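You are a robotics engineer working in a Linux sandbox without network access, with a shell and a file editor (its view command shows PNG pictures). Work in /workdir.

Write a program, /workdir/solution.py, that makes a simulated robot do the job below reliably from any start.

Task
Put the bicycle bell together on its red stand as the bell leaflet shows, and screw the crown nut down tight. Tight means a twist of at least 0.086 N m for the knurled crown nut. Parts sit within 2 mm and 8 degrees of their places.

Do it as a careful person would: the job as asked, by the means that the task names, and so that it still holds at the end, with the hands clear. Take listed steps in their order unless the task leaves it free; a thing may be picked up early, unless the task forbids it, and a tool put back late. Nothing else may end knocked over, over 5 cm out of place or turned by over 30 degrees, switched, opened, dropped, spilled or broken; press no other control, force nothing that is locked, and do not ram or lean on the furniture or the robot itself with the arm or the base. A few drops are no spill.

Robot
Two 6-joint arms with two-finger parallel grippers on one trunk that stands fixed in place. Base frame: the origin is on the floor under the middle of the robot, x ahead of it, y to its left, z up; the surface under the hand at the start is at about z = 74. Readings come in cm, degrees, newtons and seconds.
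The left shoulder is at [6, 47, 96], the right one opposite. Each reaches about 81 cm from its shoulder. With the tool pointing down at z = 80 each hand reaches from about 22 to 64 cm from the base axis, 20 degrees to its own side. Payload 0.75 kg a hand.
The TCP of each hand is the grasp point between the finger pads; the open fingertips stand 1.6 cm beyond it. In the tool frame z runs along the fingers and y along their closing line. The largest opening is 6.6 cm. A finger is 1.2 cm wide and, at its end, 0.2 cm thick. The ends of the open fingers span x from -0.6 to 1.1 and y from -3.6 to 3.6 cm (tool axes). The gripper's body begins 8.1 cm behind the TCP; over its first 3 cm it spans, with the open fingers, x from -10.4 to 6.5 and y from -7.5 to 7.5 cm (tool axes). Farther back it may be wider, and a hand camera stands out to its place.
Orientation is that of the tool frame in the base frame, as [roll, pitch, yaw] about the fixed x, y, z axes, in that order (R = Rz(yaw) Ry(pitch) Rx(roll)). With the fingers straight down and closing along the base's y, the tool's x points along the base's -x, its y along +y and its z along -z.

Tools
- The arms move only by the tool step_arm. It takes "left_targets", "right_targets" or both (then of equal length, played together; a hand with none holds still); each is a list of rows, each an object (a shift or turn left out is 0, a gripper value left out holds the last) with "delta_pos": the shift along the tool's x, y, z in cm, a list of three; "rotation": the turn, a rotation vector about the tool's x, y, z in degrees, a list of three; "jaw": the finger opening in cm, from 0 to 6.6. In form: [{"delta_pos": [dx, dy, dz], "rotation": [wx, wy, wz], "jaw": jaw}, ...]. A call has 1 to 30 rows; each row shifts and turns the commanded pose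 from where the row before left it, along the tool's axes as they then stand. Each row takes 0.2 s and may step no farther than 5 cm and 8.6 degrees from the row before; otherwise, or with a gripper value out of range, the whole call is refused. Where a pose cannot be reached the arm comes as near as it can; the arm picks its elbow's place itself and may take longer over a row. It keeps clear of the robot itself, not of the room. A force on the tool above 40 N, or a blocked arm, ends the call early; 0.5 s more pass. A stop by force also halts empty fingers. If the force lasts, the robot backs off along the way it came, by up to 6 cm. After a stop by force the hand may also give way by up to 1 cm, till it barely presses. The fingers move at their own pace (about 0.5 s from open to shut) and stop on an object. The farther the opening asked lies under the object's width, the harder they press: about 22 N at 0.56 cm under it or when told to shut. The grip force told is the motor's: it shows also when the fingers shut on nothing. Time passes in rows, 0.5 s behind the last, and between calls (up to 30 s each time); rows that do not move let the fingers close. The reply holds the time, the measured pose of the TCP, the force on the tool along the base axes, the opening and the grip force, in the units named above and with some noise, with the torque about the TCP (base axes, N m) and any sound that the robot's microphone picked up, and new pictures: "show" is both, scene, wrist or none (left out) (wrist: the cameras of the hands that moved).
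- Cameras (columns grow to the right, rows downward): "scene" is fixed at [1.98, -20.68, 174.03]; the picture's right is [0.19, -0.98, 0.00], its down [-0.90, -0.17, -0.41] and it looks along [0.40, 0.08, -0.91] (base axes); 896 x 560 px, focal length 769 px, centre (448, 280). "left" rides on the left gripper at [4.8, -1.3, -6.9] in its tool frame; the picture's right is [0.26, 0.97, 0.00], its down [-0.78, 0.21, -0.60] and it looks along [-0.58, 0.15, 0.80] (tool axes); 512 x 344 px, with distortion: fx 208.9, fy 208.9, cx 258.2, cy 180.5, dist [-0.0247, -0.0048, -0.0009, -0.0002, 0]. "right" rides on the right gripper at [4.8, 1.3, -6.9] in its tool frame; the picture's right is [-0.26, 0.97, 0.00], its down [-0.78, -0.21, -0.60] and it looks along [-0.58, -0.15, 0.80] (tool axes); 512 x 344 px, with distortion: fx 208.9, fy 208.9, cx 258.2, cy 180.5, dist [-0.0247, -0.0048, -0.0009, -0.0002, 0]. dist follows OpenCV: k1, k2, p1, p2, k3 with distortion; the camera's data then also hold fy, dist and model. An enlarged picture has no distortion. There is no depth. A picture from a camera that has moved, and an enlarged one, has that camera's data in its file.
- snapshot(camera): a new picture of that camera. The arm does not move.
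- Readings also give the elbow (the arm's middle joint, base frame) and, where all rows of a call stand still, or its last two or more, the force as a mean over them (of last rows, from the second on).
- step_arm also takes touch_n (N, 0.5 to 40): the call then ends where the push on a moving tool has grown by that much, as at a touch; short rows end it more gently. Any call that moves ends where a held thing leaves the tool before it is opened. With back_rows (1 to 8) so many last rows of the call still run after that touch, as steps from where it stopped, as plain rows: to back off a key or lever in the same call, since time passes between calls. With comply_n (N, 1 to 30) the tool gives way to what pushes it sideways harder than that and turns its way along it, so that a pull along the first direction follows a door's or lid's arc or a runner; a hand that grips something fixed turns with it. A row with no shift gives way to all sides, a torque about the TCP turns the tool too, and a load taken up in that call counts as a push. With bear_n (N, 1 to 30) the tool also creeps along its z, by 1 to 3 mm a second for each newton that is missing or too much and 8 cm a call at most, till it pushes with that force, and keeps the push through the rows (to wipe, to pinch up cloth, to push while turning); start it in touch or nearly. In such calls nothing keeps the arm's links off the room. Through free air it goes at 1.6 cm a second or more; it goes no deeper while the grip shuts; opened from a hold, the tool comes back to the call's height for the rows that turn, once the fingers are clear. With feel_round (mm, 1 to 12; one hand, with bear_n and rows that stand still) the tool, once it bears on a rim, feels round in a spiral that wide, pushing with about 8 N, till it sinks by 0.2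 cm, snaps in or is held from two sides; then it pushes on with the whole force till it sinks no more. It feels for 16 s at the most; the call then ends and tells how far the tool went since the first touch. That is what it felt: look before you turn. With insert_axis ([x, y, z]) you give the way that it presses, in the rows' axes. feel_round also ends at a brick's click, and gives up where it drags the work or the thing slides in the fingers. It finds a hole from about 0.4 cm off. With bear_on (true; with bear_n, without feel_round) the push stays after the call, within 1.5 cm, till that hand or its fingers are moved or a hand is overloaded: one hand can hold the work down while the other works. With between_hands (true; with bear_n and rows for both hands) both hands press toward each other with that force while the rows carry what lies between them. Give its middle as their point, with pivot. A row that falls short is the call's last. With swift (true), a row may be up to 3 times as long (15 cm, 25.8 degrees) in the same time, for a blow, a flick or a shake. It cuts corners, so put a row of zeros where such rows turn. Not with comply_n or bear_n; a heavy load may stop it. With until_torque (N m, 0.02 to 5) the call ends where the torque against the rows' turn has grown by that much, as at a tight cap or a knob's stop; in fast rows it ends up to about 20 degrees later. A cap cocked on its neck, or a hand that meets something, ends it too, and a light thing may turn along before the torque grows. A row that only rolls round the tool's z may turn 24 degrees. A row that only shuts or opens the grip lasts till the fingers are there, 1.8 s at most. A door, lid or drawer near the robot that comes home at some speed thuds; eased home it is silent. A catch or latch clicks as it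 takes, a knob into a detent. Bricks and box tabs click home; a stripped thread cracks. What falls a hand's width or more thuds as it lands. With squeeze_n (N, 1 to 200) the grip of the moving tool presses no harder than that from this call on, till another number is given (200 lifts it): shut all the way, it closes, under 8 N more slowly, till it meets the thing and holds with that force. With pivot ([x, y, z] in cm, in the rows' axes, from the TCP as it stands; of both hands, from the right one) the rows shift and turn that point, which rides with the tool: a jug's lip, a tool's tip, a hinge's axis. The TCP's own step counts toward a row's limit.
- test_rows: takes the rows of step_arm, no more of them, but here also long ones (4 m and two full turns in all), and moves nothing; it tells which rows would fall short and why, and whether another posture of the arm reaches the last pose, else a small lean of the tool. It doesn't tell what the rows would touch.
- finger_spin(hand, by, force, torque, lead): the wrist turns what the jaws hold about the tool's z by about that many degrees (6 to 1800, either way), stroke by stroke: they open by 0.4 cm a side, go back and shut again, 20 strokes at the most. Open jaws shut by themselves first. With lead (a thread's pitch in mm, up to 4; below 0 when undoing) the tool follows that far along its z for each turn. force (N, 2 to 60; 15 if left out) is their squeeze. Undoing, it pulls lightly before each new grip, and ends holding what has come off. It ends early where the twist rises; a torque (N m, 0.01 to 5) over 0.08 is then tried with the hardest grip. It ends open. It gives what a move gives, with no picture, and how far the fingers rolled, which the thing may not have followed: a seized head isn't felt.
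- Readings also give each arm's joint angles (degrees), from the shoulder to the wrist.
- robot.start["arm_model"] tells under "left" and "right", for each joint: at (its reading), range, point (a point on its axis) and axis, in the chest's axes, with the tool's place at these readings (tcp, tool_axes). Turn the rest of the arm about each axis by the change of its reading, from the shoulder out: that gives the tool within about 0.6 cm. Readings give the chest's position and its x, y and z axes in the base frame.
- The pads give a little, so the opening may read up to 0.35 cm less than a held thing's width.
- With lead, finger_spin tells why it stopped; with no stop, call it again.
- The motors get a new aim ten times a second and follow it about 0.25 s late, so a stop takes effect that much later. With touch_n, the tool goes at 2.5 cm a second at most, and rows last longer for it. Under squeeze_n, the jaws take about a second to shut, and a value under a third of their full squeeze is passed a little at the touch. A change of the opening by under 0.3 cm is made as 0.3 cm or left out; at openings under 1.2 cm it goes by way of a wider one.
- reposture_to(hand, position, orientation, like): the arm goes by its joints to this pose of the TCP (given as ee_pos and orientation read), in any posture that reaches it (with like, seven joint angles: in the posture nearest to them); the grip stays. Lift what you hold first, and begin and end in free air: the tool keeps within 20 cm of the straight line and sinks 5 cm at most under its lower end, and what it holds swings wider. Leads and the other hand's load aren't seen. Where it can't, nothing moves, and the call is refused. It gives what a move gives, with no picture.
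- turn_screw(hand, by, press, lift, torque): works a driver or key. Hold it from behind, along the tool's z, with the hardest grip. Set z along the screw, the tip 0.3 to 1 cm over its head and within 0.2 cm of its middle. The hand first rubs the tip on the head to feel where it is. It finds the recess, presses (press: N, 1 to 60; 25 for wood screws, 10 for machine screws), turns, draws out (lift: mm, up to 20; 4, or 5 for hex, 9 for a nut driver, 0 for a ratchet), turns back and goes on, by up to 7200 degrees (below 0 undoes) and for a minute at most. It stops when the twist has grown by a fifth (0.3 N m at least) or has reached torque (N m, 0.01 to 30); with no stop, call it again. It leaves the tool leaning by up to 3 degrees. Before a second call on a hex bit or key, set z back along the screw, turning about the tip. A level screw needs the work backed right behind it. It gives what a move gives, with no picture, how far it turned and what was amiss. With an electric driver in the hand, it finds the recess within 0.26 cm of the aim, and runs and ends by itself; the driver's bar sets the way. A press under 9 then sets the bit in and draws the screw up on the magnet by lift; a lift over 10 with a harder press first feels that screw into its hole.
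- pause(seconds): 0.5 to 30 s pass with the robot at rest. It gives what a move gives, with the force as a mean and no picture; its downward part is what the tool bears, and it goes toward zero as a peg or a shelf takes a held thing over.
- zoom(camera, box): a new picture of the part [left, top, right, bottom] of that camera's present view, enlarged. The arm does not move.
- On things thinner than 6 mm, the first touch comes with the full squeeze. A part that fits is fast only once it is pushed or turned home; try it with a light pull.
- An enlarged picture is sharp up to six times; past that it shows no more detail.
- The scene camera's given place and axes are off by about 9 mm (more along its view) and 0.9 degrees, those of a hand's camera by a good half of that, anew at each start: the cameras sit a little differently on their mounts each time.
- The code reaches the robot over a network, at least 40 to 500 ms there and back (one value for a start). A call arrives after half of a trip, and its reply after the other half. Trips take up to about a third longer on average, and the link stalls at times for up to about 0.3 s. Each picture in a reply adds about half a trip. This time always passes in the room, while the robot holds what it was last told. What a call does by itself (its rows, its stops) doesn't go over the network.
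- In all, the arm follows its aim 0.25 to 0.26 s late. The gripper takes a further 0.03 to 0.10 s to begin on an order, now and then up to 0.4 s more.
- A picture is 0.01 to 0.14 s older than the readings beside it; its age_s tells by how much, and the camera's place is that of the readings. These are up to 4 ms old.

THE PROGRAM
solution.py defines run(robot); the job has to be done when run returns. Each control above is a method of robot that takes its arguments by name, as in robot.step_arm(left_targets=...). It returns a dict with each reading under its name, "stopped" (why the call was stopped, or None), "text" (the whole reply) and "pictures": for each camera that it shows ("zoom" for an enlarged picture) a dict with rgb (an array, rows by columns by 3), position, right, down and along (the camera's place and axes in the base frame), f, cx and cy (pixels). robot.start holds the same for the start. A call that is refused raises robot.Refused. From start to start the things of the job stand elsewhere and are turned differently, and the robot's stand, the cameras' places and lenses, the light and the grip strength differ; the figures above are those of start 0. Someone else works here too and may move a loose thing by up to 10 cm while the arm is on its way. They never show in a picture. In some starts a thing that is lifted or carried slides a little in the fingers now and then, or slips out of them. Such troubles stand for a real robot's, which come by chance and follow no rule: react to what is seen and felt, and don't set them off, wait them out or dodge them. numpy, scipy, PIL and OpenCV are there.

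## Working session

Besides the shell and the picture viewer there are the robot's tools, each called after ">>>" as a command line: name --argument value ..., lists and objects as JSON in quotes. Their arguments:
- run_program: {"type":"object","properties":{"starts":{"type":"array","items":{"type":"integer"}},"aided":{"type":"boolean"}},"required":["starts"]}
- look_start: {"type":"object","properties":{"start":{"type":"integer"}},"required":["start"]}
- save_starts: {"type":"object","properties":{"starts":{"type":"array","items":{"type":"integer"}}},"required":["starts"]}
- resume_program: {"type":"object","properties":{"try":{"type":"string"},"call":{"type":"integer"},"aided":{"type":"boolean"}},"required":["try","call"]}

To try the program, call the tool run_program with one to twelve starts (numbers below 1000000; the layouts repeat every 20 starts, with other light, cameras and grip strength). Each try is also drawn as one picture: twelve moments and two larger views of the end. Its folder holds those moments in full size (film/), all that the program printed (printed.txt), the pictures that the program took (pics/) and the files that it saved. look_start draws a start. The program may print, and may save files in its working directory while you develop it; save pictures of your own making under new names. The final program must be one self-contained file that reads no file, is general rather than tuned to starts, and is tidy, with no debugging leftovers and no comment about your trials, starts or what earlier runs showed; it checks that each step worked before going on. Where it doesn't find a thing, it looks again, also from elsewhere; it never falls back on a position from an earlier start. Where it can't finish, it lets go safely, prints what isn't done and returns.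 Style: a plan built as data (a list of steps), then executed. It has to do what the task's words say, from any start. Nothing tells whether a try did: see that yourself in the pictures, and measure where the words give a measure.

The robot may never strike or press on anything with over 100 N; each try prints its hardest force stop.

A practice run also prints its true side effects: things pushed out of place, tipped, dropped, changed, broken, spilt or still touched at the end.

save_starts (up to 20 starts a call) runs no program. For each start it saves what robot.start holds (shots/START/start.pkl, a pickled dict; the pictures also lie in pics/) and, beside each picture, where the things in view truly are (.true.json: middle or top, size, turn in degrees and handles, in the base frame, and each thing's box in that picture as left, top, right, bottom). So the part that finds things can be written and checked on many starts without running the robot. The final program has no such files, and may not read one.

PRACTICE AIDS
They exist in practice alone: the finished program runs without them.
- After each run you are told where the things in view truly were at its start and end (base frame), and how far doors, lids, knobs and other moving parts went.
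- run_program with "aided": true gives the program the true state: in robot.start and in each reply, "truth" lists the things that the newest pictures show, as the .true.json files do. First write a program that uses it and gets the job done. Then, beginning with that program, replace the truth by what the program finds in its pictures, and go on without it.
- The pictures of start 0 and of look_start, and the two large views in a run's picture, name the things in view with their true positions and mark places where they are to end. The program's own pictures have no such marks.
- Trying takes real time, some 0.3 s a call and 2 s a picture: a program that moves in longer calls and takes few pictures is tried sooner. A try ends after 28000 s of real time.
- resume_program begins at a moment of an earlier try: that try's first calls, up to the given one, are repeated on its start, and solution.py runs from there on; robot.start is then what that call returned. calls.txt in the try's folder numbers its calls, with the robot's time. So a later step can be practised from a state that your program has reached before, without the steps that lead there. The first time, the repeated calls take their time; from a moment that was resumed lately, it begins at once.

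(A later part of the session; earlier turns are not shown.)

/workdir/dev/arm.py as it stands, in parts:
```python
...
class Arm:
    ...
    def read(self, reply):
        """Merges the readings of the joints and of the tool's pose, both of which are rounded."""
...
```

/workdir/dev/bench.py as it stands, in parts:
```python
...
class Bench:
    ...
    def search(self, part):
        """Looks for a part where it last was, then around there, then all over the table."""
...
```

```bash
cd /workdir && grep -nE "leads spring|EXAMINE spring|way spring|pick spring|look spring|gripped spring|SETBACK|held spring|DROPPED" runs/041_start809/log.txt | cut -c1-250 | head -90
```

```text
40:[357 49] leads spring 0.53 [-14.9  -2.5  -0.9] 0.50 [ -7.5 -20.1   0. ] 0.47 [ -7.7 -20.    0. ] 0.42 [-13.9  24.5   0. ] 0.42 [-0.4 16.8  0. ]
41:[383 53] EXAMINE spring merits [0.498 0.426] score 0.323 [-14.838  -2.686  -0.534] tilt 111 yaw 100 low -0.86 sights 0.41 | 5.7 t111 z-0.86, 5.3 t68 z-0.84, 4.7 t151 z-0.86, 4.1 t60 z-0.90, 3.9 t104 z-0.90,
72:[519 60] way spring seat 25.000
73:[519 63] way spring rest 18.381 right tilt 84 [-11.236   1.853]
74:[532 64] pick spring right q [  55.   42.   81.   16.   69. -135.] w 2.700 tool z [-0.    -0.995  0.105] y [-1.  0.  0.]
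75:[532 64] look spring 0.16/0.52 n149 [ 0.477  0.208 -0.096 -2.256  8.665 -9.563]
76:[532 64] SETBACK fit the spring the spring has moved
78:[540 64] way spring seat 25.000
79:[540 64] way spring rest 50.000
80:[540 64] SETBACK fit the spring there is no way to move the spring
82:[564 68] EXAMINE spring merits [0.454 0.427] score 0.266 [-14.813  -2.522  -0.515] tilt 113 yaw 100 low -0.84 sights 0.46 | 4.8 t113 z-0.84, 3.6 t114 z-0.90, 2.8 t98 z-0.90, 2.3 t113 z-0.74, 1.8 t115 z-0.90,
84:[593 70] leads spring 0.60 [-14.8  -2.5  -0.9] 0.41 [-10.6 -14.1   0. ] 0.38 [ -6.  -12.2   0. ] 0.37 [-14.1   4.    0. ] 0.30 [-2.8  7.1  0. ]
85:[608 73] EXAMINE spring merits [0.436 0.435] score 0.250 [-14.821  -2.499  -0.48 ] tilt 99 yaw 100 low -0.83 sights 0.55 | 5.0 t99 z-0.83, 5.0 t99 z-0.83, 4.9 t99 z-0.83, 3.7 t96 z-0.90, 3.5 t86 z-0.71,
87:[624 78] EXAMINE spring merits [0.278 0.282] score 0.077 [-10.78  -13.857   0.699] tilt 103 yaw 77 low 0.17 sights 0.50 | 4.6 t103 z0.17, 4.2 t76 z0.71, 4.2 t71 z0.00, 3.9 t103 z0.00, 3.7 t71 z0.06,
89:[641 82] EXAMINE spring merits [0.265 0.303] score 0.178 [ -5.88  -12.146   0.934] tilt 82 yaw 92 low 0.52 sights 0.52 | 5.1 t82 z0.52, 4.5 t99 z0.00, 4.5 t78 z0.11, 4.1 t96 z0.44, 3.9 t77 z0.01,
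91:[659 86] EXAMINE spring merits [0.283 0.261] score 0.342 [-13.938   2.965   0.795] tilt 86 yaw 81 low 0.29 sights 0.55 | 7.2 t86 z0.29, 7.0 t93 z0.05, 6.2 t85 z-0.11, 6.0 t89 z-0.00, 5.8 t86 z-0.24,
93:[832 104] leads spring 0.56 [ 0.4 -2.   7. ] 0.53 [-14.6  -2.8  -0.9] 0.50 [0.1 3.1 6.2] 0.46 [ -7.5 -19.9   0. ] 0.43 [ -6.2 -20.4   0. ]
94:[858 111] EXAMINE spring merits [0.455 0.475] score 0.127 [-0.082 -1.969  7.125] tilt 28 yaw 0 low 6.64 sights 0.68 | 3.8 t28 z6.64, 3.0 t141 z6.51, 2.9 t0 z6.36, 2.7 t153 z6.68, 2.6 t43 z6.88,
96:[876 115] EXAMINE spring merits [0.467 0.435] score 0.186 [-14.61   -2.429  -0.489] tilt 120 yaw 80 low -0.90 sights 0.55 | 3.4 t120 z-0.90, 3.1 t105 z-0.87, 2.5 t106 z-0.90, 2.4 t143 z-0.78, 2.2 t37 z-0.83,
98:[892 119] EXAMINE spring merits [0.348 0.296] score 0.067 [1.057 3.791 7.689] tilt 65 yaw 104 low 7.05 sights 0.69 | 4.5 t65 z7.05, 4.1 t115 z6.17, 1.7 t79 z6.25, 1.6 t114 z6.64, 1.0 t66 z7.49,
100:[913 123] EXAMINE spring merits [0.379 0.409] score 0.156 [ -7.676 -19.634   0.406] tilt 65 yaw 0 low 0.00 sights 0.52 | 6.1 t65 z0.00, 5.9 t61 z0.38, 5.0 t65 z0.82, 4.8 t118 z0.45, 3.9 t114 z0.00,
102:[913 123] SETBACK fit the spring the spring was not found
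104:[941 127] EXAMINE spring merits [0.432 0.405] score 0.254 [-14.604  -2.523  -0.491] tilt 120 yaw 81 low -0.90 sights 0.48 | 4.6 t120 z-0.90, 3.6 t58 z-0.89, 3.2 t35 z-0.79, 3.1 t58 z-0.90, 2.7 t108 z-0.90,
106:[960 128] leads spring 0.61 [-14.8  -2.6  -0.9] 0.39 [-10.7 -14.1   0. ] 0.34 [ -7.2 -10.8   0. ] 0.32 [-14.2   2.9   0. ] 0.27 [-5.5  5.   0. ]
107:[973 132] EXAMINE spring merits [0.432 0.43 ] score 0.127 [-14.606  -2.349  -0.527] tilt 118 yaw 83 low -0.90 sights 0.56 | 3.1 t118 z-0.90, 2.6 t100 z-0.90, 2.5 t74 z-0.90, 2.3 t121 z-0.78, 1.9 t59 z-0.72,
109:[991 136] EXAMINE spring merits [0.209 0.317] score 0.056 [-10.583 -13.31    0.942] tilt 63 yaw 76 low 0.32 sights 0.49 | 3.9 t63 z0.32, 3.9 t74 z0.00, 3.9 t116 z0.16, 3.4 t116 z0.08, 3.4 t116 z0.08,
111:[1006 140] EXAMINE spring merits [0.318 0.31 ] score 0.111 [ -7.454 -10.959   0.521] tilt 108 yaw 11 low 0.00 sights 0.61 | 4.6 t108 z0.00, 4.5 t86 z0.51, 4.3 t72 z0.00, 4.3 t72 z0.00, 4.0 t93 z0.00,
113:[1025 144] EXAMINE spring merits [0.255 0.24 ] score 0.051 [-13.791   3.552   1.094] tilt 66 yaw 116 low 0.28 sights 0.59 | 3.9 t66 z0.28, 3.5 t66 z0.08, 3.5 t113 z0.10, 2.5 t115 z-0.33, 2.2 t65 z-0.13,
115:[1218 161] leads spring 0.57 [ -6.2 -20.2   0. ] 0.57 [-14.8  -2.7  -0.9] 0.56 [0.7 0.7 7. ] 0.52 [-14.6  -2.9  -0.9] 0.50 [ -7.6 -20.1   0. ]
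116:[1244 165] EXAMINE spring merits [0.277 0.349] score 0.168 [ -7.518 -19.971   0.906] tilt 65 yaw 0 low 0.48 sights 0.48 | 5.8 t65 z0.48, 4.4 t114 z0.34, 3.0 t116 z0.02, 2.9 t116 z0.12, 2.4 t64 z0.00,
118:[1261 169] EXAMINE spring merits [0.461 0.438] score 0.247 [-14.796  -2.532  -0.518] tilt 98 yaw 100 low -0.87 sights 0.55 | 3.8 t98 z-0.87, 2.8 t120 z-0.90, 2.6 t106 z-0.85, 2.3 t59 z-0.78, 2.1 t156 z-0.90,
120:[1277 174] EXAMINE spring merits [0.353 0.293] score 0.072 [1.698 1.265 8.525] tilt 113 yaw 36 low 7.45 sights 0.59 | 1.6 t113 z7.45, 1.6 t39 z7.38, 0.8 t60 z6.36, 0.8 t65 z7.18, 0.7 t31 z6.94,
122:[1298 177] EXAMINE spring merits [0.353 0.325] score 0.124 [ -7.489 -20.21    0.556] tilt 57 yaw -7 low 0.01 sights 0.48 | 5.4 t57 z0.01, 4.8 t61 z0.24, 4.7 t62 z0.08, 4.6 t118 z0.11, 4.1 t122 z0.10,
124:[1298 177] SETBACK fit the spring the spring was not found
126:[1322 182] EXAMINE spring merits [0.431 0.417] score 0.077 [-14.076  -3.392   0.396] tilt 58 yaw 1 low -0.89 sights 0.54 | 3.6 t58 z-0.89, 3.2 t20 z-0.76, 2.9 t103 z-0.89, 2.8 t112 z-0.86, 2.8 t0 z-0.90,
128:[1342 183] leads spring 0.59 [-14.8  -2.6  -0.9] 0.39 [-10.6 -14.1   0. ] 0.34 [ -5.9 -11.9   0. ] 0.33 [-14.1   6.   -0.9] 0.31 [-3.1  7.1  0. ]
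129:[1355 187] EXAMINE spring merits [0.421 0.441] score 0.223 [-14.783  -2.522  -0.495] tilt 99 yaw 100 low -0.85 sights 0.55 | 3.4 t99 z-0.85, 2.7 t74 z-0.90, 2.1 t59 z-0.75, 2.0 t105 z-0.90, 1.7 t138 z-0.83,
131:[1373 190] EXAMINE spring merits [0.221 0.319] score 0.125 [-11.012 -13.592   0.39 ] tilt 74 yaw 89 low 0.00 sights 0.48 | 4.7 t74 z0.00, 4.1 t115 z0.51, 3.8 t105 z0.03, 3.8 t115 z0.21, 1.3 t111 z0.00,
133:[1390 195] EXAMINE spring merits [0.313 0.256] score 0.414 [ -6.324 -12.34    0.528] tilt 93 yaw 87 low 0.14 sights 0.54 | 7.9 t93 z0.14, 7.9 t89 z0.00, 7.3 t90 z0.00, 6.8 t90 z0.08, 5.5 t89 z0.00,
135:[1409 199] EXAMINE spring merits [0.265 0.288] score 0.077 [-13.725   5.354   0.507] tilt 109 yaw 57 low -0.29 sights 0.60 | 2.6 t109 z-0.29, 1.8 t70 z-0.90, 1.3 t70 z-0.90, 0.2 t68 z-0.03, -0.0 t111 z-0.02,
137:[1620 216] leads spring 0.59 [-14.9  -2.3  -0.9] 0.51 [-1.1  2.5  7. ] 0.48 [ -7.5 -19.9   0. ] 0.47 [-0.2 -3.   6.2] 0.44 [-13.9  24.6   0. ]
138:[1645 219] EXAMINE spring merits [0.444 0.412] score 0.481 [-14.283  -2.903   0.546] tilt 95 yaw 135 low -0.50 sights 0.55 | 7.7 t95 z-0.50, 4.9 t99 z-0.84, 4.7 t98 z-0.83, 4.0 t98 z-0.87, 1.8 t82 z-0.90,
140:[1645 220] way spring seat 25.000
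141:[1645 221] way spring rest 12.754 right tilt 42 [-11.13   -5.865]
142:[1656 222] pick spring right q [ 67.  46.  74. -15.  79. -12.] w 0.520 tool z [ 0.407  0.909 -0.095] y [0.    0.105 0.995]
143:[1656 222] look spring 0.40/0.45 n120 [ -0.079  -0.132  -0.069  -0.265 -11.398  -0.062]
144:[1663 222] look spring 0.13/0.51 n143 [ -0.255  -0.038  -0.102  -0.06  -11.117  -0.111]
151:[1719 222] gripped spring 0.000 12.600 [ 0.016  0.016  0.025 -0.031 -0.063 -0.078]
152:[1720 222] SETBACK fit the spring the fingers missed the spring
154:[1739 226] EXAMINE spring merits [0.444 0.431] score 0.108 [-14.183  -3.398  -0.336] tilt 120 yaw 92 low -0.68 sights 0.51 | 4.3 t120 z-0.68, 4.1 t60 z-0.64, 3.9 t58 z-0.81, 2.8 t24 z-0.77, 2.3 t76 z-0.67,
156:[1759 227] leads spring 0.53 [-14.9  -2.5  -0.9] 0.41 [ -7.4 -10.8   0. ] 0.39 [-10.6 -14.1   0. ] 0.35 [-14.    1.5   0. ] 0.27 [-5.  -4.2  0. ]
157:[1775 231] EXAMINE spring merits [0.466 0.449] score 0.255 [-14.808  -2.514  -0.486] tilt 112 yaw 99 low -0.81 sights 0.45 | 5.4 t112 z-0.81, 5.1 t111 z-0.77, 4.5 t99 z-0.86, 4.0 t112 z-0.67, 3.4 t66 z-0.73,
159:[1775 231] way spring seat 25.000
160:[1775 234] way spring rest 15.599 right tilt 84 [-11.27    3.933]
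161:[1787 234] pick spring right q [  54.   43.   80.   16.   71. -135.] w 2.700 tool z [-0.    -0.995  0.105] y [-1.  0.  0.]
162:[1787 234] look spring 0.24/0.31 n149 [ 0.447  0.091 -0.119 -2.415  9.751 -9.393]
163:[1787 234] SETBACK fit the spring the spring has moved
165:[1795 234] way spring seat 25.000
166:[1795 234] way spring rest 50.000
167:[1795 234] SETBACK fit the spring there is no way to move the spring
169:[1819 238] EXAMINE spring merits [0.451 0.436] score 0.281 [-14.817  -2.521  -0.508] tilt 114 yaw 100 low -0.83 sights 0.45 | 5.0 t114 z-0.83, 3.9 t99 z-0.86, 3.2 t114 z-0.82, 3.0 t113 z-0.86, 1.8 t115 z-0.90,
171:[1819 238] way spring seat 25.000
172:[1819 241] way spring rest 35.008 right tilt 96 [-11.178   5.787]
173:[1841 241] pick spring right q [ 63.  36.  90.  -6.  56. 155.] w 0.520 tool z [-0.105 -0.861  0.497] y [0.    0.5   0.866]
174:[1841 242] look spring 0.27/0.35 n144 [ -0.015  -0.02    0.023   2.668 -14.179   0.404]
175:[1841 242] SETBACK fit the spring the spring has moved
177:[1849 242] way spring seat 25.000
178:[1849 244] way spring rest 13.205 right tilt 84 [-11.218   1.827]
179:[1865 244] pick spring right q [  58.   36.   89.    8.   56. -128.] w 2.700 tool z [-0.    -0.995  0.105] y [-1.  0.  0.]
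180:[1865 244] look spring 0.21/0.22 n152 [ 0.084  0.04   0.003  0.187 -0.276 -0.239]
181:[1871 245] look spring 0.23/0.25 n179 [-0.019  0.016  0.017 -0.063  0.19  -0.065]
183:[1880 245] gripped spring 2.670 9.700 [ 0.033 -0.025 -0.004  0.023  0.024  0.004]
184:[1885 245] held spring 0.35/0.40 n172 d0.06 [-0.07   0.004 -0.044  0.054 -3.08   0.04 ] jaw 2.670
185:[1885 245] way spring rest 14.002 right tilt 84 [-11.159   2.228]
188:[1919 249] EXAMINE spring merits [0.451 0.447] score 0.429 [-10.908   1.86    0.34 ] tilt 103 yaw 34 low 0.00 sights 0.48 | 8.3 t103 z0.00, 6.1 t77 z0.18, 4.6 t103 z0.00, 3.7 t105 z0.01, 3.2 t76 z0.39,
190:[1919 249] way spring seat 25.000
191:[1919 250] way spring rest 14.158 right tilt 84 [-11.263   1.91 ]
192:[1931 250] pick spring right q [ 56.  44.  74.  11.  61. -66.] w 2.700 tool z [-0.    -0.995  0.105] y [-1.  0.  0.]
193:[1931 251] look spring 0.35/0.46 n150 [-0.023 -0.002  0.046 11.578  6.534 -0.311]
194:[1937 251] look spring 0.25/0.26 n178 [ 0.026  0.021 -0.031  0.272  0.804  0.102]
196:[1944 251] gripped spring 2.670 9.200 [ 0.    -0.024 -0.002  0.192  0.293  0.057]
197:[1949 251] held spring 0.37/0.38 n178 [ 0.006 -0.048 -0.037  0.283  2.438 -1.113] jaw 2.670
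198:[1949 252] way spring rest 13.993 right tilt 84 [-11.242   5.864]
201:[1983 256] EXAMINE spring merits [0.456 0.528] score 0.321 [-10.895   6.178   0.348] tilt 102 yaw 120 low 0.00 sights 0.55 | 5.2 t102 z0.00, 5.1 t103 z0.00, 5.1 t103 z0.00, 4.6 t107 z0.00, 3.7 t79 z0.23,
203:[1983 256] way spring seat 25.000
204:[1983 257] way spring rest 10.469 left tilt 42 [-10.912   6.165]
205:[2004 257] pick spring left q [-54.  46.  71. -15.  63. -76.] w 2.700 tool z [-0. -1.  0.] y [ 1. -0.  0.]
206:[2004 257] look spring 0.39/0.39 n158 [-0.03  -0.098 -0.005  1.514 -1.824  0.   ]
207:[2009 258] look spring 0.39/0.37 n186 [ 0.037 -0.008  0.001  0.106 -0.749 -0.007]
209:[2016 258] gripped spring 2.640 9.100 [-0.029 -0.017 -0.027 -0.014 -0.001  0.09 ]
```

```bash
cd /workdir && grep -nE "leads (spring|gear)|EXAMINE (spring|gear)|way (spring|gear)|pick (spring|gear)|look (spring|gear)|gripped (spring|gear)|SETBACK|held gear|DROPPED" runs/041_start829/log.txt | cut -c1-230 | head -56; echo; grep -E "PULL|NUT|hard" runs/041_start814/log.txt | cut -c1-200 | head -70
```

```text
38:[359 50] leads spring 0.59 [-14.9  -2.5  -0.9] 0.56 [ -7.6 -20.2   0. ] 0.48 [ -7.6 -19.6   0. ] 0.47 [-14.5  -4.1  -0.9] 0.43 [ 10.3 -26.1  -0.9]
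39:[387 54] EXAMINE spring merits [0.449 0.417] score 0.182 [-14.852  -2.626  -0.531] tilt 113 yaw 100 low -0.86 sights 0.52 | 3.0 t113 z-0.86, 2.8 t112 z-0.86, 2.8 t102 z-0.82, 2.4 t116 z-0.90, 2.2 t64 z-0.90,
41:[406 58] EXAMINE spring merits [0.408 0.364] score 0.106 [ -7.618 -19.849   0.457] tilt 67 yaw -4 low 0.00 sights 0.50 | 5.6 t67 z0.00, 4.5 t66 z0.79, 4.1 t115 z0.23, 3.6 t113 z0.08, 3.5 t68 z0.37,
43:[424 62] EXAMINE spring merits [0.288 0.381] score 0.016 [-14.131  -3.841   0.367] tilt 57 yaw -9 low -0.90 sights 0.50 | 3.7 t57 z-0.90, 3.4 t118 z-0.09, 1.9 t74 z-0.28, 1.9 t57 z-0.90, 1.9 t57 z-0.90,
45:[442 67] EXAMINE spring merits [0.335 0.231] score 0.048 [  9.694 -26.165   0.216] tilt 59 yaw 165 low -0.40 sights 0.53 | 3.8 t59 z-0.40, 3.6 t59 z-0.32, 3.4 t120 z-0.69, 3.2 t71 z-0.36, 3.1 t70 z-0.70,
77:[606 79] EXAMINE spring merits [0.035 0.035] score 0.000 [-1.8   -1.8    0.279] tilt 0 yaw 0 low 0.00 sights 1.00 | 0.0 t0 z0.00, 0.0 t0 z0.00, 0.0 t0 z0.00, 0.0 t0 z0.00, 0.0 t0 z0.00,
80:[654 83] leads spring 0.54 [-1.6 -1.7  7. ] 0.49 [-0.1 -4.   6.2] 0.47 [ -9.3 -10.6   0. ] 0.44 [-4.3 -6.7  2. ] 0.41 [ 4.6 -4.8  2. ]
81:[669 89] EXAMINE spring merits [0.408 0.384] score 0.181 [-1.265 -1.727  7.346] tilt 26 yaw 123 low 6.88 sights 0.58 | 3.6 t26 z6.88, 2.9 t0 z7.93, 2.6 t15 z6.92, 2.5 t35 z6.80, 2.4 t146 z7.02,
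83:[687 93] EXAMINE spring merits [0.341 0.349] score 0.114 [-0.808 -4.397  6.462] tilt 66 yaw 91 low 6.05 sights 0.56 | 5.2 t66 z6.05, 4.2 t110 z4.18, 4.0 t112 z5.37, 3.5 t69 z5.50, 3.0 t77 z6.20,
85:[716 97] EXAMINE spring merits [0.307 0.242] score 0.129 [ -9.238 -10.686   1.082] tilt 67 yaw 151 low 0.24 sights 0.56 | 3.2 t67 z0.24, 2.9 t112 z0.00, 2.6 t67 z0.00, 2.5 t113 z0.08, 1.9 t64 z0.55,
87:[736 102] EXAMINE spring merits [0.284 0.303] score 0.202 [-5.102 -5.769  2.889] tilt 75 yaw 77 low 2.30 sights 0.66 | 4.0 t75 z2.30, 3.7 t66 z2.53, 3.5 t63 z2.52, 3.2 t63 z2.98, 2.7 t63 z2.17,
89:[932 120] leads spring 0.58 [-2.  -0.4  7. ] 0.56 [-14.8  -2.6  -0.9] 0.51 [-0.  -3.   6.2] 0.50 [ -6.2 -20.    0. ] 0.47 [ -7.5 -19.5   0. ]
90:[957 126] EXAMINE spring merits [0.458 0.407] score 0.190 [-0.997 -1.253  7.543] tilt 36 yaw 161 low 6.89 sights 0.62 | 4.1 t36 z6.89, 4.0 t35 z6.55, 4.0 t157 z7.47, 3.2 t58 z6.80, 2.7 t9 z7.19,
92:[978 130] EXAMINE spring merits [0.523 0.526] score 0.387 [-14.789  -2.597  -0.589] tilt 115 yaw 99 low -0.90 sights 0.54 | 7.1 t115 z-0.90, 6.7 t114 z-0.90, 6.2 t101 z-0.86, 4.5 t101 z-0.88, 3.8 t48 z-0.90,
94:[978 130] way spring seat 25.000
95:[978 132] way spring rest 50.000
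96:[978 132] SETBACK fit the spring there is no way to move the spring
98:[1006 136] EXAMINE spring merits [0.43  0.445] score 0.294 [-14.809  -2.622  -0.492] tilt 102 yaw 100 low -0.83 sights 0.53 | 4.5 t102 z-0.83, 4.5 t66 z-0.06, 4.3 t102 z-0.90, 3.6 t62 z-0.76, 2.6 t0 z-0.90,
100:[1006 136] way spring seat 25.000
101:[1006 138] way spring rest 13.860 right tilt 84 [-11.269   3.93 ]
102:[1031 138] pick spring right q [  57.   38.   87.   10.   60. -129.] w 2.700 tool z [-0.    -0.995  0.105] y [-1.  0.  0.]
103:[1031 139] look spring 0.22/0.24 n151 [ 0.017  0.005  0.01   0.66  -0.698  0.032]
104:[1036 139] look spring 0.25/0.24 n179 [ 0.006 -0.013 -0.003 -0.05   0.097 -0.097]
106:[1051 139] gripped spring 2.670 8.300 [-0.057  0.022  0.09  -0.023 -0.137  0.081]
108:[1055 139] way spring rest 14.524 right tilt 96 [-11.246   5.871]
111:[1086 144] EXAMINE spring merits [0.485 0.495] score 0.291 [-11.238   5.866   0.533] tilt 78 yaw 115 low 0.12 sights 0.52 | 5.3 t78 z0.12, 4.7 t101 z0.24, 4.0 t102 z0.00, 3.8 t102 z0.00, 3.7 t101 z0.00,
113:[1086 144] way spring seat 24.261 right tilt 11 [-0.123 -1.611]
114:[1086 144] way spring rest 8.325 left tilt 36 [-10.946   4.156]
115:[1109 145] pick spring left q [-58.  47.  68.  -7.  65.  97.] w 2.700 tool z [ 0.     0.995 -0.105] y [-1.  0.  0.]
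116:[1109 145] look spring 0.33/0.36 n151 [-0.095 -0.01   0.072 -4.546  8.528 -0.342]
117:[1115 145] look spring 0.15/0.14 n187 [ 0.027 -0.006 -0.015 -0.328 -0.914 -0.347]
118:[1115 145] SETBACK fit the spring the spring is not where it was expected
120:[1140 149] EXAMINE spring merits [0.472 0.469] score 0.325 [-10.867   6.097   0.374] tilt 98 yaw 117 low 0.03 sights 0.57 | 5.7 t98 z0.03, 5.6 t98 z0.01, 5.5 t99 z0.01, 5.3 t100 z0.02, 4.7 t81 z0.04,
122:[1140 149] way spring seat 25.000
123:[1140 150] way spring rest 8.800 left tilt 36 [-10.969   4.161]
124:[1150 150] pick spring left q [-53.  46.  71. -17.  64. -73.] w 2.700 tool z [-0.    -0.995 -0.105] y [ 1. -0.  0.]
125:[1150 150] look spring 0.36/0.36 n153 [ 0.001  0.004 -0.028 -0.057  0.834  0.046]
126:[1156 151] look spring 0.30/0.31 n181 [-0.017  0.005  0.006  0.077  0.295 -0.106]
128:[1163 151] gripped spring 2.670 8.400 [ 0.002  0.022 -0.005 -0.054 -0.074 -0.154]
130:[1167 151] way spring rest 7.793 left tilt 36 [-10.898   6.128]
133:[1210 155] EXAMINE spring merits [0.559 0.523] score 0.415 [-10.807   6.319   0.279] tilt 0 yaw 141 low 0.00 sights 0.58 | 11.3 t0 z0.00, 11.1 t0 z0.00, 10.1 t5 z0.00, 8.3 t11 z0.00, 8.0 t178 z0.00,
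135:[1210 158] way spring seat 4.373 right tilt 6 [-0.123 -1.611]
136:[1233 158] pick spring right q [ 60.  48.  66.   3.  61. 105.] w 0.520 tool z [-0.    -0.105 -0.995] y [-0.    -0.995  0.105]
137:[1233 158] look spring 0.32/0.31 n203 [-0.028 -0.027 -0.015  0.106  0.023  0.355]
138:[1238 158] look spring 0.32/0.32 n230 [-0.007 -0.017 -0.007 -0.007  0.011  0.393]
140:[1248 158] gripped spring 0.460 10.300 [ 0.012 -0.106  0.147  0.171 -0.085 -0.068]
142:[1252 159] way spring seat 3.783 right tilt 8 [-0.123 -1.611]
157:[1339 166] look spring 0.26/0.32 n191 d0.18 [ 0.02  -0.02  -0.034  0.254 -0.263  0.939]
167:[1349 169] way gear seat 1.386 right tilt 0 [-0.1  1.5]
168:[1365 169] pick gear right q [  63.   48.   66.  -10.   44. -143.] w 1.870 tool z [ 0.342  0.22  -0.914] y [ 0.541 -0.841  0.   ]
169:[1365 169] look gear 0.76/0.79 n261 [-0.01  -0.008  0.019  0.16   0.328 -0.028]
170:[1370 169] look gear 0.80/0.81 n323 [-0.005 -0.033  0.018  0.056  0.083 -0.01 ]
172:[1380 169] gripped gear 1.640 9.000 [-0.014  0.027  0.018  0.036 -0.054  0.403]
173:[1385 170] held gear 0.69/0.70 n273 [ 0.013  0.037 -0.003 -0.472  8.333  1.621] jaw 1.640
174:[1385 170] way gear seat 0.849 right tilt 0 [-0.1  1.5]
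175:[1398 170] SETBACK fit the gear stopped in row 14 (right hand): the held thing left the tool; the commanded pose is now the measured one

[2817 218] NUT [-0.032 -0.046  9.358]
[2856 220] NUT [-0.01  -0.03   9.294]
[2888 222] NUT [-0.002 -0.04   9.219]
[2922 223] NUT [-0.019 -0.037  9.15 ]
[2953 225] NUT [-0.024 -0.047  9.074]
[3002 226] NUT [-0.017 -0.04   9.026]
[3049 228] NUT [ 0.024 -0.029  8.957]
[3115 230] NUT [-0.041 -0.057  8.868]
[3146 231] NUT [-0.002 -0.031  8.876]
[3165 231]    hard [0.05  0.084 0.1   0.069 0.058 0.154] 1.480 20.400
[3167 231] PULL 1 0.089 0.089 8.876 idle 0.039
[3172 233] NUT [ 0.023 -0.057  8.855]
[3192 233]    hard [0.093 0.091 0.033 0.11  0.113 0.093] 1.480 20.700
[3195 233] PULL 2 0.073 0.081 8.855 idle 0.039
[3200 234] NUT [ 0.004 -0.071  8.846]
[3219 235]    hard [0.114 0.106 0.025 0.069 0.081 0.099] 1.480 20.800
[3221 235] PULL 3 0.071 0.077 8.846 idle 0.039
[3227 236] NUT [ 0.015 -0.075  8.833]
[3255 236]    hard [0.095 0.105 0.052 0.025 0.081 0.091] 1.480 20.900
[3257 236] PULL 4 0.061 0.068 8.833 idle 0.039
[3263 238] NUT [ 0.019 -0.083  8.838]
[3297 238]    hard [0.104 0.092 0.05  0.041 0.071 0.089] 1.480 21.000
[3300 238] PULL 5 0.060 0.064 8.838 idle 0.039
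[3305 239] NUT [-0.001 -0.023  8.886]
[3344 240]    hard [0.109 0.08  0.031 0.043 0.063 0.113] 1.480 20.700
[3346 240] PULL 6 0.073 0.065 8.886 idle 0.039
[3351 241] NUT [ 0.016 -0.068  8.846]
[3370 241]    hard [0.128 0.111 0.082 0.061 0.061 0.112] 1.480 21.300
[3373 241] PULL 7 0.082 0.071 8.846 idle 0.039
[3378 243] NUT [ 0.016 -0.089  8.843]
[3413 243]    hard [0.171 0.084 0.11  0.091 0.061 0.063] 1.480 21.400
[3415 243] PULL 8 0.102 0.085 8.843 idle 0.039
[3420 244] NUT [ 0.023 -0.077  8.848]
[3439 245]    hard [0.145 0.162 0.091 0.069 0.072 0.072] 1.480 20.800
[3442 245] PULL 9 0.115 0.099 8.848 idle 0.039
[3447 246] NUT [ 0.025 -0.089  8.836]
[3466 246]    hard [0.131 0.11  0.09  0.132 0.081 0.022] 1.480 21.000
[3468 246] PULL 10 0.093 0.103 8.836 idle 0.039
[3474 248] NUT [ 0.013 -0.101  8.846]
[3492 248]    hard [0.111 0.174 0.114 0.049 0.03  0.029] 1.480 21.100
[3495 248] PULL 11 0.105 0.105 8.846 idle 0.039
[3500 250] NUT [ 0.011 -0.082  8.834]
[3519 250]    hard [0.107 0.147 0.144 0.084 0.119 0.031] 1.480 21.200
[3521 250] PULL 12 0.107 0.102 8.834 idle 0.039
[3527 251] NUT [ 0.016 -0.084  8.851]
[3561 251]    hard [0.11  0.138 0.089 0.085 0.107 0.061] 1.510 21.100
[3563 251] PULL 13 0.086 0.099 8.851 idle 0.039
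[3569 253] NUT [ 0.016 -0.081  8.85 ]
[3594 253]    hard [0.104 0.144 0.135 0.103 0.082 0.055] 1.510 20.900
[3597 253] PULL 14 0.101 0.098 8.850 idle 0.039
[3602 255] NUT [ 0.021 -0.088  8.845]
[3633 255]    hard [0.085 0.153 0.183 0.114 0.112 0.054] 1.510 21.200
[3635 255] PULL 15 0.130 0.105 8.845 idle 0.039
```

```bash
cd /workdir && for r in runs/03[678]_start* runs/041*; do python3 - $r <<'E'
import sys,re,numpy as np
r=sys.argv[1]; L=open(r+'/log.txt').read().split('\n')
H=[l for l in L if ' hard ' in l]; P=[l for l in L if 'PULL' in l]
if H:
    tw=np.array([[float(x) for x in re.search(r'hard \[(.*?)\]',l)[1].split()] for l in H]); g=[float(l.split()[-1]) for l in H]; j=[float(l.split()[-2]) for l in H]
    print(r[5:],len(H),'grip %.1f jaw %.2f'%(np.mean(g),np.mean(j)),'idle',P[-1].split()[-1],'mean',tw[-3:].mean(0).round(3),'max %.3f'%tw.max(),'final',P[-1].split()[5])
E
done; ls dev/e1[5-9].py dev/e2*.py; grep -l finger_spin dev/*.py
```

```text
037_start600 3 grip 28.0 jaw 1.48 idle 0.030 mean [0.166 0.144 0.143 0.163 0.131 0.141] max 0.223 final 0.151
037_start602 4 grip 31.3 jaw 1.48 idle 0.038 mean [0.118 0.127 0.13  0.138 0.164 0.099] max 0.234 final 0.132
037_start604 4 grip 32.9 jaw 1.45 idle 0.044 mean [0.154 0.141 0.155 0.141 0.123 0.194] max 0.222 final 0.152
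037_start605 18 grip 33.1 jaw 1.48 idle 0.040 mean [0.095 0.107 0.109 0.137 0.14  0.16 ] max 0.184 final 0.120
037_start607 3 grip 33.1 jaw 1.47 idle 0.028 mean [0.151 0.164 0.176 0.159 0.158 0.13 ] max 0.211 final 0.160
037_start610 3 grip 32.9 jaw 1.47 idle 0.034 mean [0.171 0.162 0.158 0.175 0.174 0.154] max 0.236 final 0.153
037_start611 4 grip 29.8 jaw 1.46 idle 0.034 mean [0.154 0.151 0.142 0.148 0.133 0.144] max 0.204 final 0.130
037_start615 3 grip 33.1 jaw 1.45 idle 0.030 mean [0.152 0.156 0.116 0.136 0.146 0.146] max 0.205 final 0.152
037_start616 3 grip 33.2 jaw 1.48 idle 0.042 mean [0.094 0.173 0.138 0.187 0.145 0.161] max 0.233 final 0.151
037_start617 3 grip 33.1 jaw 1.47 idle 0.036 mean [0.142 0.143 0.152 0.128 0.179 0.181] max 0.214 final 0.151
038_start701 4 grip 27.9 jaw 1.48 idle 0.032 mean [0.142 0.162 0.144 0.16  0.142 0.134] max 0.195 final 0.136
038_start703 3 grip 33.1 jaw 1.46 idle 0.035 mean [0.145 0.095 0.135 0.131 0.139 0.166] max 0.208 final 0.133
038_start706 3 grip 33.1 jaw 1.47 idle 0.020 mean [0.131 0.151 0.129 0.183 0.164 0.19 ] max 0.236 final 0.175
038_start708 3 grip 33.2 jaw 1.47 idle 0.035 mean [0.13  0.18  0.158 0.152 0.165 0.172] max 0.229 final 0.149
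038_start709 9 grip 24.2 jaw 1.48 idle 0.041 mean [0.172 0.181 0.116 0.11  0.091 0.095] max 0.224 final 0.138
038_start710 3 grip 33.4 jaw 1.46 idle 0.036 mean [0.14  0.137 0.127 0.125 0.121 0.135] max 0.185 final 0.132
038_start712 3 grip 32.8 jaw 1.45 idle 0.045 mean [0.137 0.107 0.108 0.129 0.177 0.18 ] max 0.228 final 0.137
038_start713 6 grip 28.1 jaw 1.47 idle 0.036 mean [0.149 0.132 0.108 0.087 0.107 0.156] max 0.184 final 0.137
038_start717 3 grip 33.0 jaw 1.46 idle 0.038 mean [0.156 0.151 0.15  0.136 0.169 0.193] max 0.242 final 0.169
038_start718 3 grip 33.0 jaw 1.47 idle 0.046 mean [0.152 0.149 0.154 0.152 0.168 0.156] max 0.221 final 0.147
038_start719 6 grip 25.0 jaw 1.47 idle 0.027 mean [0.131 0.142 0.124 0.127 0.11  0.075] max 0.173 final 0.121
041_start809 4 grip 25.0 jaw 1.48 idle 0.034 mean [0.116 0.117 0.11  0.122 0.155 0.151] max 0.190 final 0.126
041_start814 15 grip 21.0 jaw 1.49 idle 0.039 mean [0.1   0.145 0.136 0.101 0.1   0.057] max 0.183 final 0.105
dev/e15.py
dev/e16.py
dev/e17.py
dev/e18.py
dev/e19.py
dev/e2.py
dev/e20.py
dev/e21.py
dev/e22.py
dev/e23.py
dev/e15.py
```

```bash
cd /workdir && cat dev/e15.py dev/e16.py dev/e17.py dev/e18.py dev/e19.py dev/e21.py dev/res.py; ls runs | awk -F_ '{print $1}' | uniq | tr '\n' ' '; grep -l "rolled\|twist" runs/0[12]*/log.txt runs/0[12]*/printed.txt 2>/dev/null
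```

```text
def nutlook(job,arm,z):
    nut=job.parts['nut']; d=job.drift(arm)
    best=max((job.look_at(arm,nut,d@spun(y,(0,0,z)),(.02,.02,.15,1,1,5)) for y in (0,)),key=lambda m:m.score)
    w=inverse(d)@best.pose; note('NUT',w[:3,3],heading(w),slant(w),best.score); return w,d
def run(robot):
    job=restore(robot,1,'019_start1'); arm=job.active; nut=arm.load
    tr(robot.snapshot(camera='right'),'')
    g=arm.pose; mouth=apply(arm.held,nut.mouth); note('z',apply(g,mouth))
    for k in range(1,4):
        arm.settle(raised(g,-.12*k),.06,.03,mouth,slides=0,rounds=10); job.check_load(arm); note('z',apply(arm.pose@arm.held,nut.mouth),arm.reply['right_contact_force'])
    job.release(arm); arm.shift(raised(arm.pose,2)); job.room.put(nut,pose((0,0,9.4))); job.fitted.append(nut)
    job.inspect(arm,nut); tr(robot.snapshot(camera='right'),'nut')
    arm=job.arms[0]; job.use(arm); z=nut.pose[2,3]
    root,mount=arm.links(arm.errors); tool=inverse(mount@arm.palm); note('tool in hand',tool[:3,3],turn_vector(tool[:3,:3]))
    out=np.degrees(np.arctan2(-arm.shoulder[1],-arm.shoulder[0]))
    def hand(z,tilt,spin): return pose((0,0,z))@about(2,out)@about(1,-tilt)@DOWN@about(2,spin)@pose((0,0,-1.6))@inverse(tool)
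    for tilt in range(0,30):
        if arm.joints_for(hand(z+.25,tilt,0))[2]>42: break
    h=hand(z+.25,tilt,-45); note('tilt',tilt,arm.joints_for(h))
    job.room.go(arm,raised(h,2),2.6); w,d=nutlook(job,arm,z)
    arm.shift(raised(d@h,.3)); arm.settle(d@h,.05,.06)
    for k,by in enumerate((90,360,720,1800,1800)):
        q=arm.q; r=robot.finger_spin(hand='left',by=by,force=12,lead=.8,torque=.13); arm.read(r); note('SPIN',by,r['text'][:900].replace('\n',' | '))
        note('q',q,arm.q,gap(arm.pose,d@h,h[:3,3]),arm.jaw); arm.halt()
        w,d=nutlook(job,arm,z); z=w[2,3]; tr(robot.snapshot(camera='left'),'nut','dome')
        h=hand(z+.25,tilt,-45); arm.shift(d@h,.6,jaw=2.6); arm.settle(d@h,.06,.08)
    arm.shift(raised(arm.pose,3)); job.room.park(arm)
def run(robot):
    job=Job(robot)
    for a in job.arms: a.halt(); job.room.park(a)
    cam=place_overhead(robot)
    T={t['name']:t for t in robot.start['truth']+robot.snapshot(camera='scene')['truth']}
    out=[]
    for span,pts in ((27,[(x,y) for x in (-11,8) for y in (-24,13)]),(20,[(x,y) for x in (-13,-1,11) for y in (-29,-6,17)])):
        for x,y in pts:
            v=enlarge(robot,'scene',cam,np.array([x,y,0.]),span)
            out.append(dict(png=cv2.imencode('.png',v.rgb)[1],f=v.f,cx=v.centre[0]+.5,cy=v.centre[1]+.5,camera=cam,span=span,at=(x,y)))
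    pickle.dump((T,out),open('tiles.pkl','wb'))
def nutlook(job,arm,z):
    nut=job.parts['nut']; d=job.drift(arm)
    best=max((job.look_at(arm,nut,d@spun(y,(0,0,z)),(.02,.02,.12,.5,.5,5)) for y in (0,)),key=lambda m:m.score)
    w=inverse(d)@best.pose; note('NUT',w[:3,3],heading(w),slant(w),best.score); return w,d
def state(arm,tag):
    r=arm.reply; z=(arm.chain.root@arm.chain.forward(arm.q))[:3,2]
    note(tag,'q6 %.2f lag %.2f twist %.3f'%(arm.q[5],arm.aim[5]-arm.q[5],z@r[arm.hand+'_moment']),'F',np.array(r[arm.hand+'_contact_force']),'jaw',arm.jaw,r[arm.hand+'_grip_force'],r['stopped'],[l for l in r['text'].split('\n') if 'sound' in l.lower() or 'crack' in l.lower()])
def spin(arm,by,rate,**o):
    n=int(np.ceil(abs(by)/rate)); aims=arm.aim+np.outer(np.arange(1,n+1)/n*by,np.eye(6)[5])
    arm.read(arm.robot.step_arm(**{arm.hand+'_targets':[{'rotation':[0,0,by/n]}]*n},**o)); arm.aim=aims[-1]
    return arm.reply['stopped']
def run(robot):
    job=restore(robot,1,'019_start1'); arm=job.active; nut=arm.load
    g=arm.pose; mouth=apply(arm.held,nut.mouth)
    job.release(arm); arm.shift(raised(arm.pose,2)); job.room.put(nut,pose((0,0,9.4))); job.fitted.append(nut)
    z=9.4
    root,mount=arm.links(arm.errors); tool=inverse(mount@arm.palm)
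    out=np.degrees(np.arctan2(-arm.shoulder[1],-arm.shoulder[0]))
    def hand(z,tilt,spin): return pose((0,0,z))@about(2,out)@about(1,-tilt)@DOWN@about(2,spin)@pose((0,0,-1.6))@inverse(tool)
    for tilt in range(0,30):
        if arm.joints_for(hand(z+.4,tilt,0))[2]>42: break
    h=hand(z+.4,tilt,-155); note('tilt',tilt,arm.joints_for(h))
    job.room.go(arm,raised(h,2),2.6); w,d=nutlook(job,arm,z)
    arm.shift(raised(d@h,.3)); stop=None
    def regrip(sp):
        h=d@hand(max(z+.25,9.25),tilt,sp); arm.settle(h,.08,.1,rounds=12)
        aim,play=arm.chain.holding(arm.q); aim[1:3]+=.6*play[1:3]; arm.take_aim(aim)
        arm.grip(0,squeeze_n=10); state(arm,'gripped'); return apply(arm.pose@tool,(0,0,1.6))
    for k in range(10):
        z=w[2,3]; p0=regrip(-155)
        for j in range(4):
            stop=spin(arm,77,11,until_torque=.05); dp=apply(arm.pose@tool,(0,0,1.6))-p0; state(arm,' spun %s'%dp)
            if stop: break
            if dp[2]>.25 and j<3: arm.grip(2.6); p0=regrip(-155+77*(j+1))
        if stop:
            tr(robot.snapshot(camera=arm.hand),'nut'); arm.halt(); arm.wait(.5); state(arm,'halted')
        arm.grip(2.6); spin(arm,-155-arm.aim[5],22); arm.halt(); state(arm,'back')
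        w,d=nutlook(job,arm,z); tr(robot.snapshot(camera=arm.hand),'nut')
        if stop and w[2,3]<9.07: break
    z=w[2,3]+.15; spin(arm,90,22); regrip(-65); arm.grip(0,squeeze_n=200); state(arm,'hard')
    for j in range(30):
        spin(arm,5.,2.5); tw=[]
        for i in range(2):
            r=arm.reply; tw.append((arm.chain.root@arm.chain.forward(arm.q))[:3,2]@r[arm.hand+'_moment']); arm.wait(.6)
        state(arm,'  more %s'%np.array(tw))
        if j%3==2: tr(robot.snapshot(camera=arm.hand),'nut','stand')
        if 'crack' in arm.reply['text']: break
    arm.halt(); state(arm,'halted'); arm.grip(2.6); w,d=nutlook(job,arm,z)
    arm.shift(raised(arm.pose,3)); job.room.park(arm)
def see(job,arm,z):
    nut,dome=job.parts['nut'],job.parts['dome']; d=job.drift(arm)
    m=job.look_at(arm,nut,d@pose((0,0,z)),(.03,.03,.12,.3,.3,5)); w=inverse(d)@m.pose
    m2=job.look_at(arm,dome,d@pose((0,0,6.7)),(.12,.12,.03,.5,.5,.01))
    note('NUT',w[:3,3],m.score,'DOME',(inverse(d)@m2.pose)[:3,3],m2.score); tr(arm.robot.snapshot(camera=arm.hand),'nut','dome')
    return m.pose[:3,3],w[2,3]
def run(robot):
    job=restore(robot,1,'019_start1'); arm=job.active; nut=arm.load
    job.release(arm); arm.shift(raised(arm.pose,2)); job.room.put(nut,pose((0,0,9.4))); job.fitted.append(nut)
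    z=9.4; p=np.array([0,0,z]); resisted=False
    job.room.go(arm,raised(arm.wrench(p+.42*UP,-155),2),2.6); arm.shift(raised(arm.wrench(p+.42*UP,-155),.3))
    for k in range(16):
        arm.spin((-10 if resisted else -155)-arm.q[5]-arm.errors[5],22); arm.halt()
        p,z=see(job,arm,z); p=p+.42*UP
        h=arm.wrench(p,-10)@pose((-.3,0,0)) if resisted else arm.wrench(p,-155)
        arm.settle(h,.07,.08,rounds=12); c=apply(inverse(arm.pose),p)
        aim,play=arm.chain.holding(arm.q); aim[1:3]+=.35*play[1:3]; arm.take_aim(aim)
        arm.grip(0,squeeze_n=200 if resisted else 8)
        if resisted:
            tw=[]
            for j in range(6): arm.spin(4,2); tw.append(arm.twist); note('   hard',arm.twist,arm.jaw,apply(arm.pose,c)-p)
            arm.halt(); resisted=np.mean(tw[2:])>.06
            if np.sort(tw)[-2]>.15: arm.grip(2.6); break
        else:
            for j in range(6):
                resisted=not arm.spin(52,11 if z>9.05 else 6,until_torque=.05); dp=apply(arm.pose,c)-p; note('   spun',arm.twist,arm.jaw,dp,resisted)
                if resisted or abs(dp[2])>.2: break
        arm.grip(2.6)
    see(job,arm,z)
    arm.shift(raised(arm.pose,3)); job.room.park(arm)
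def sees(arm, spot, reach):
    view = View(arm.lens, arm.camera_at(arm.q))
    points = spot + reach * np.c_[circle(8), np.zeros(8)]
    points = points[(np.abs(points[:, :2]) > (4.6, 6.6)).any(1) | (spot[2] > 1)]
    sight = view.eye - spot
    return (unit(sight)[2] > 0.8 and np.linalg.norm(sight) < 36 and view.inside(view.project(points)[0], 25).all()
            and not view.hidden(points, fingers(arm.jaw).at(arm.pose) + STAND).any())
def overlook(job, spot, distance):
    outward = unit(spot * (1, 1, 0)) * np.exp(-np.linalg.norm(spot[:2]) / 10)
    ways = []
    for arm in job.arms:
        cost = lambda sight, q: -6 * sight[..., 2] - 3 * sight @ outward + np.maximum(50 - q[..., 2], 0) / 40 + np.abs(q[..., 3:] - arm.q[3:]).max(-1) / 300
        hand = job.room.vantage(arm, spot, distance, cost)
        if hand is not None:
            ways.append((cost(unit((hand @ inverse(arm.palm))[:3, 3] - spot), arm.joints_for(hand)) + 0.5 * (arm is not job.active), arm, hand))
    _, arm, hand = min(ways, key=lambda way: way[0])
    job.use(arm); job.room.go(arm, hand, WIDEST); note('overlook', arm.hand, spot, arm.q, unit(arm.camera_at(arm.q)[:3, 3] - spot))
    return arm
def run(robot):
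    job=Job(robot)
    for a in job.arms: a.halt(); job.room.park(a)
    T={t['name']:t for t in robot.start['truth']+robot.snapshot(camera='scene')['truth']}
    for a in job.arms:
        _LOG['tag']='cal'; job.use(a); calibrate(a,job.room); note(a.errors); find_fingertips(a,job.room)
    spots=np.array([(x,y,0.) for x in range(-18,15,8) for y in range(-34,23,8)]); hint=np.array([-4,-18,0])
    while len(spots):
        free=np.array([sees(job.active,s,6) for s in spots]); k=np.argmin(np.linalg.norm(spots-hint,axis=1)-15*free)
        if not free[k]: overlook(job,spots[k],27)
        _LOG['tag']='cell %d %d'%tuple(spots[k][:2]); job.active.picture(spots[k],17.5); spots=np.delete(spots,k,0)
        if not free[k]: T={**{t['name']:t for t in robot.snapshot(camera=job.active.hand)['truth']},**T}
    S=np.array(T['bell stand']['centre'])*(1,1,0)+(0,0,74.9); pickle.dump((T,S),open('truth.pkl','wb'))
    for k,n in NAMES.items():
        if k in T:
            p=np.array(T[k]['centre'])-S; arm=overlook(job,p,17); _LOG['tag']='close '+n; arm.picture(p,2.1*job.parts[n].radius+1.5)
            T[k+' late']=[t for t in robot.snapshot(camera=arm.hand)['truth'] if t['name']==k]
    pickle.dump((T,S),open('truth.pkl','wb'))
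NAMES={'thumb lever':'lever','return spring':'spring','chrome dome':'dome','knurled crown nut':'nut'}
def run(robot):
    job = restore(robot, '029_start312', 13); arm = job.arm; nut = job.parts['nut']
    job.room.put(nut, pose(UP * 8.9))
    def stroke(angle, pace, start=-10, dx=-0.3):
        arm.spin(start - arm.q[5] - arm.errors[5], 22); arm.halt()
        point = job.sight_nut()[0] + .42 * UP
        job.take_nut(arm.wrench(point, start) @ pose((dx, 0, 0)), 200)
        q0 = arm.q[5]; axis = apply(inverse(arm.pose), point)
        arm.spin(angle, pace); tw = [arm.twist]; q1 = arm.q[5]
        for _ in range(2): arm.wait(.5); tw.append(arm.twist)
        y = yaw_of(robot, arm.hand)
        note('STROKE', angle, pace, tw, 'turned %.1f' % (q1 - q0), arm.jaw, apply(arm.pose, axis) - point, y)
        arm.halt(); arm.grip(2.6)
    for angle, pace in ((23, 23.5), (23, 23.5), (23, 23.5), (46, 12), (46, 12), (23, 23.5)): stroke(angle, pace)
    job.sight_nut()
def restore(robot, run, number):
    class R: start = pickle.load(open('/workdir/shots/0/start.pkl', 'rb'))
    job = Job(R); now = robot.start['t']; r = robot.pause(seconds=.5)
    arms, hand, parts, fitted, S = pickle.load(open('/workdir/runs/%s/state%02d.pkl' % (run, number), 'rb'))[:5]
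    aims = {}
    with open('/workdir/runs/%s/trace.pkl' % run, 'rb') as f:
        while True:
            try: x = pickle.load(f)
            except EOFError: break
            if x[1] <= now + .05: aims[x[0]] = x[2]; hand = x[0]
    for h, a in job.arms.items():
        a.chain.__dict__.update(arms[h].pop('chain_')); a.__dict__.update(arms[h]); a.robot = robot; a.aim = aims[h]; a.read(r)
    job.arm = job.arms[hand]
    for n, (where, spot) in parts.items(): job.room.put(job.parts[n], where); job.parts[n].spot = spot
    job.fitted = {job.parts[n] for n in fitted}
    if S is not None: _LOG['S'] = S
    return job
def yaw_of(robot, hand, name='nut'):
    return [(t['name'].split()[-1], t['yaw']) for t in robot.snapshot(camera=hand)['truth'] if name in t['name'] or 'dome' in t['name']]
002 003 004 005 006 007 008 009 010 011 012 013 014 015 016 017 018 019 020 021 022 023 024 025 026 027 028 029 030 031 032 033 034 035 036 037 038 039 040 041 runs/021_start1/log.txt
runs/024_start1/log.txt
runs/025_start1/log.txt
runs/026_start1/log.txt
```

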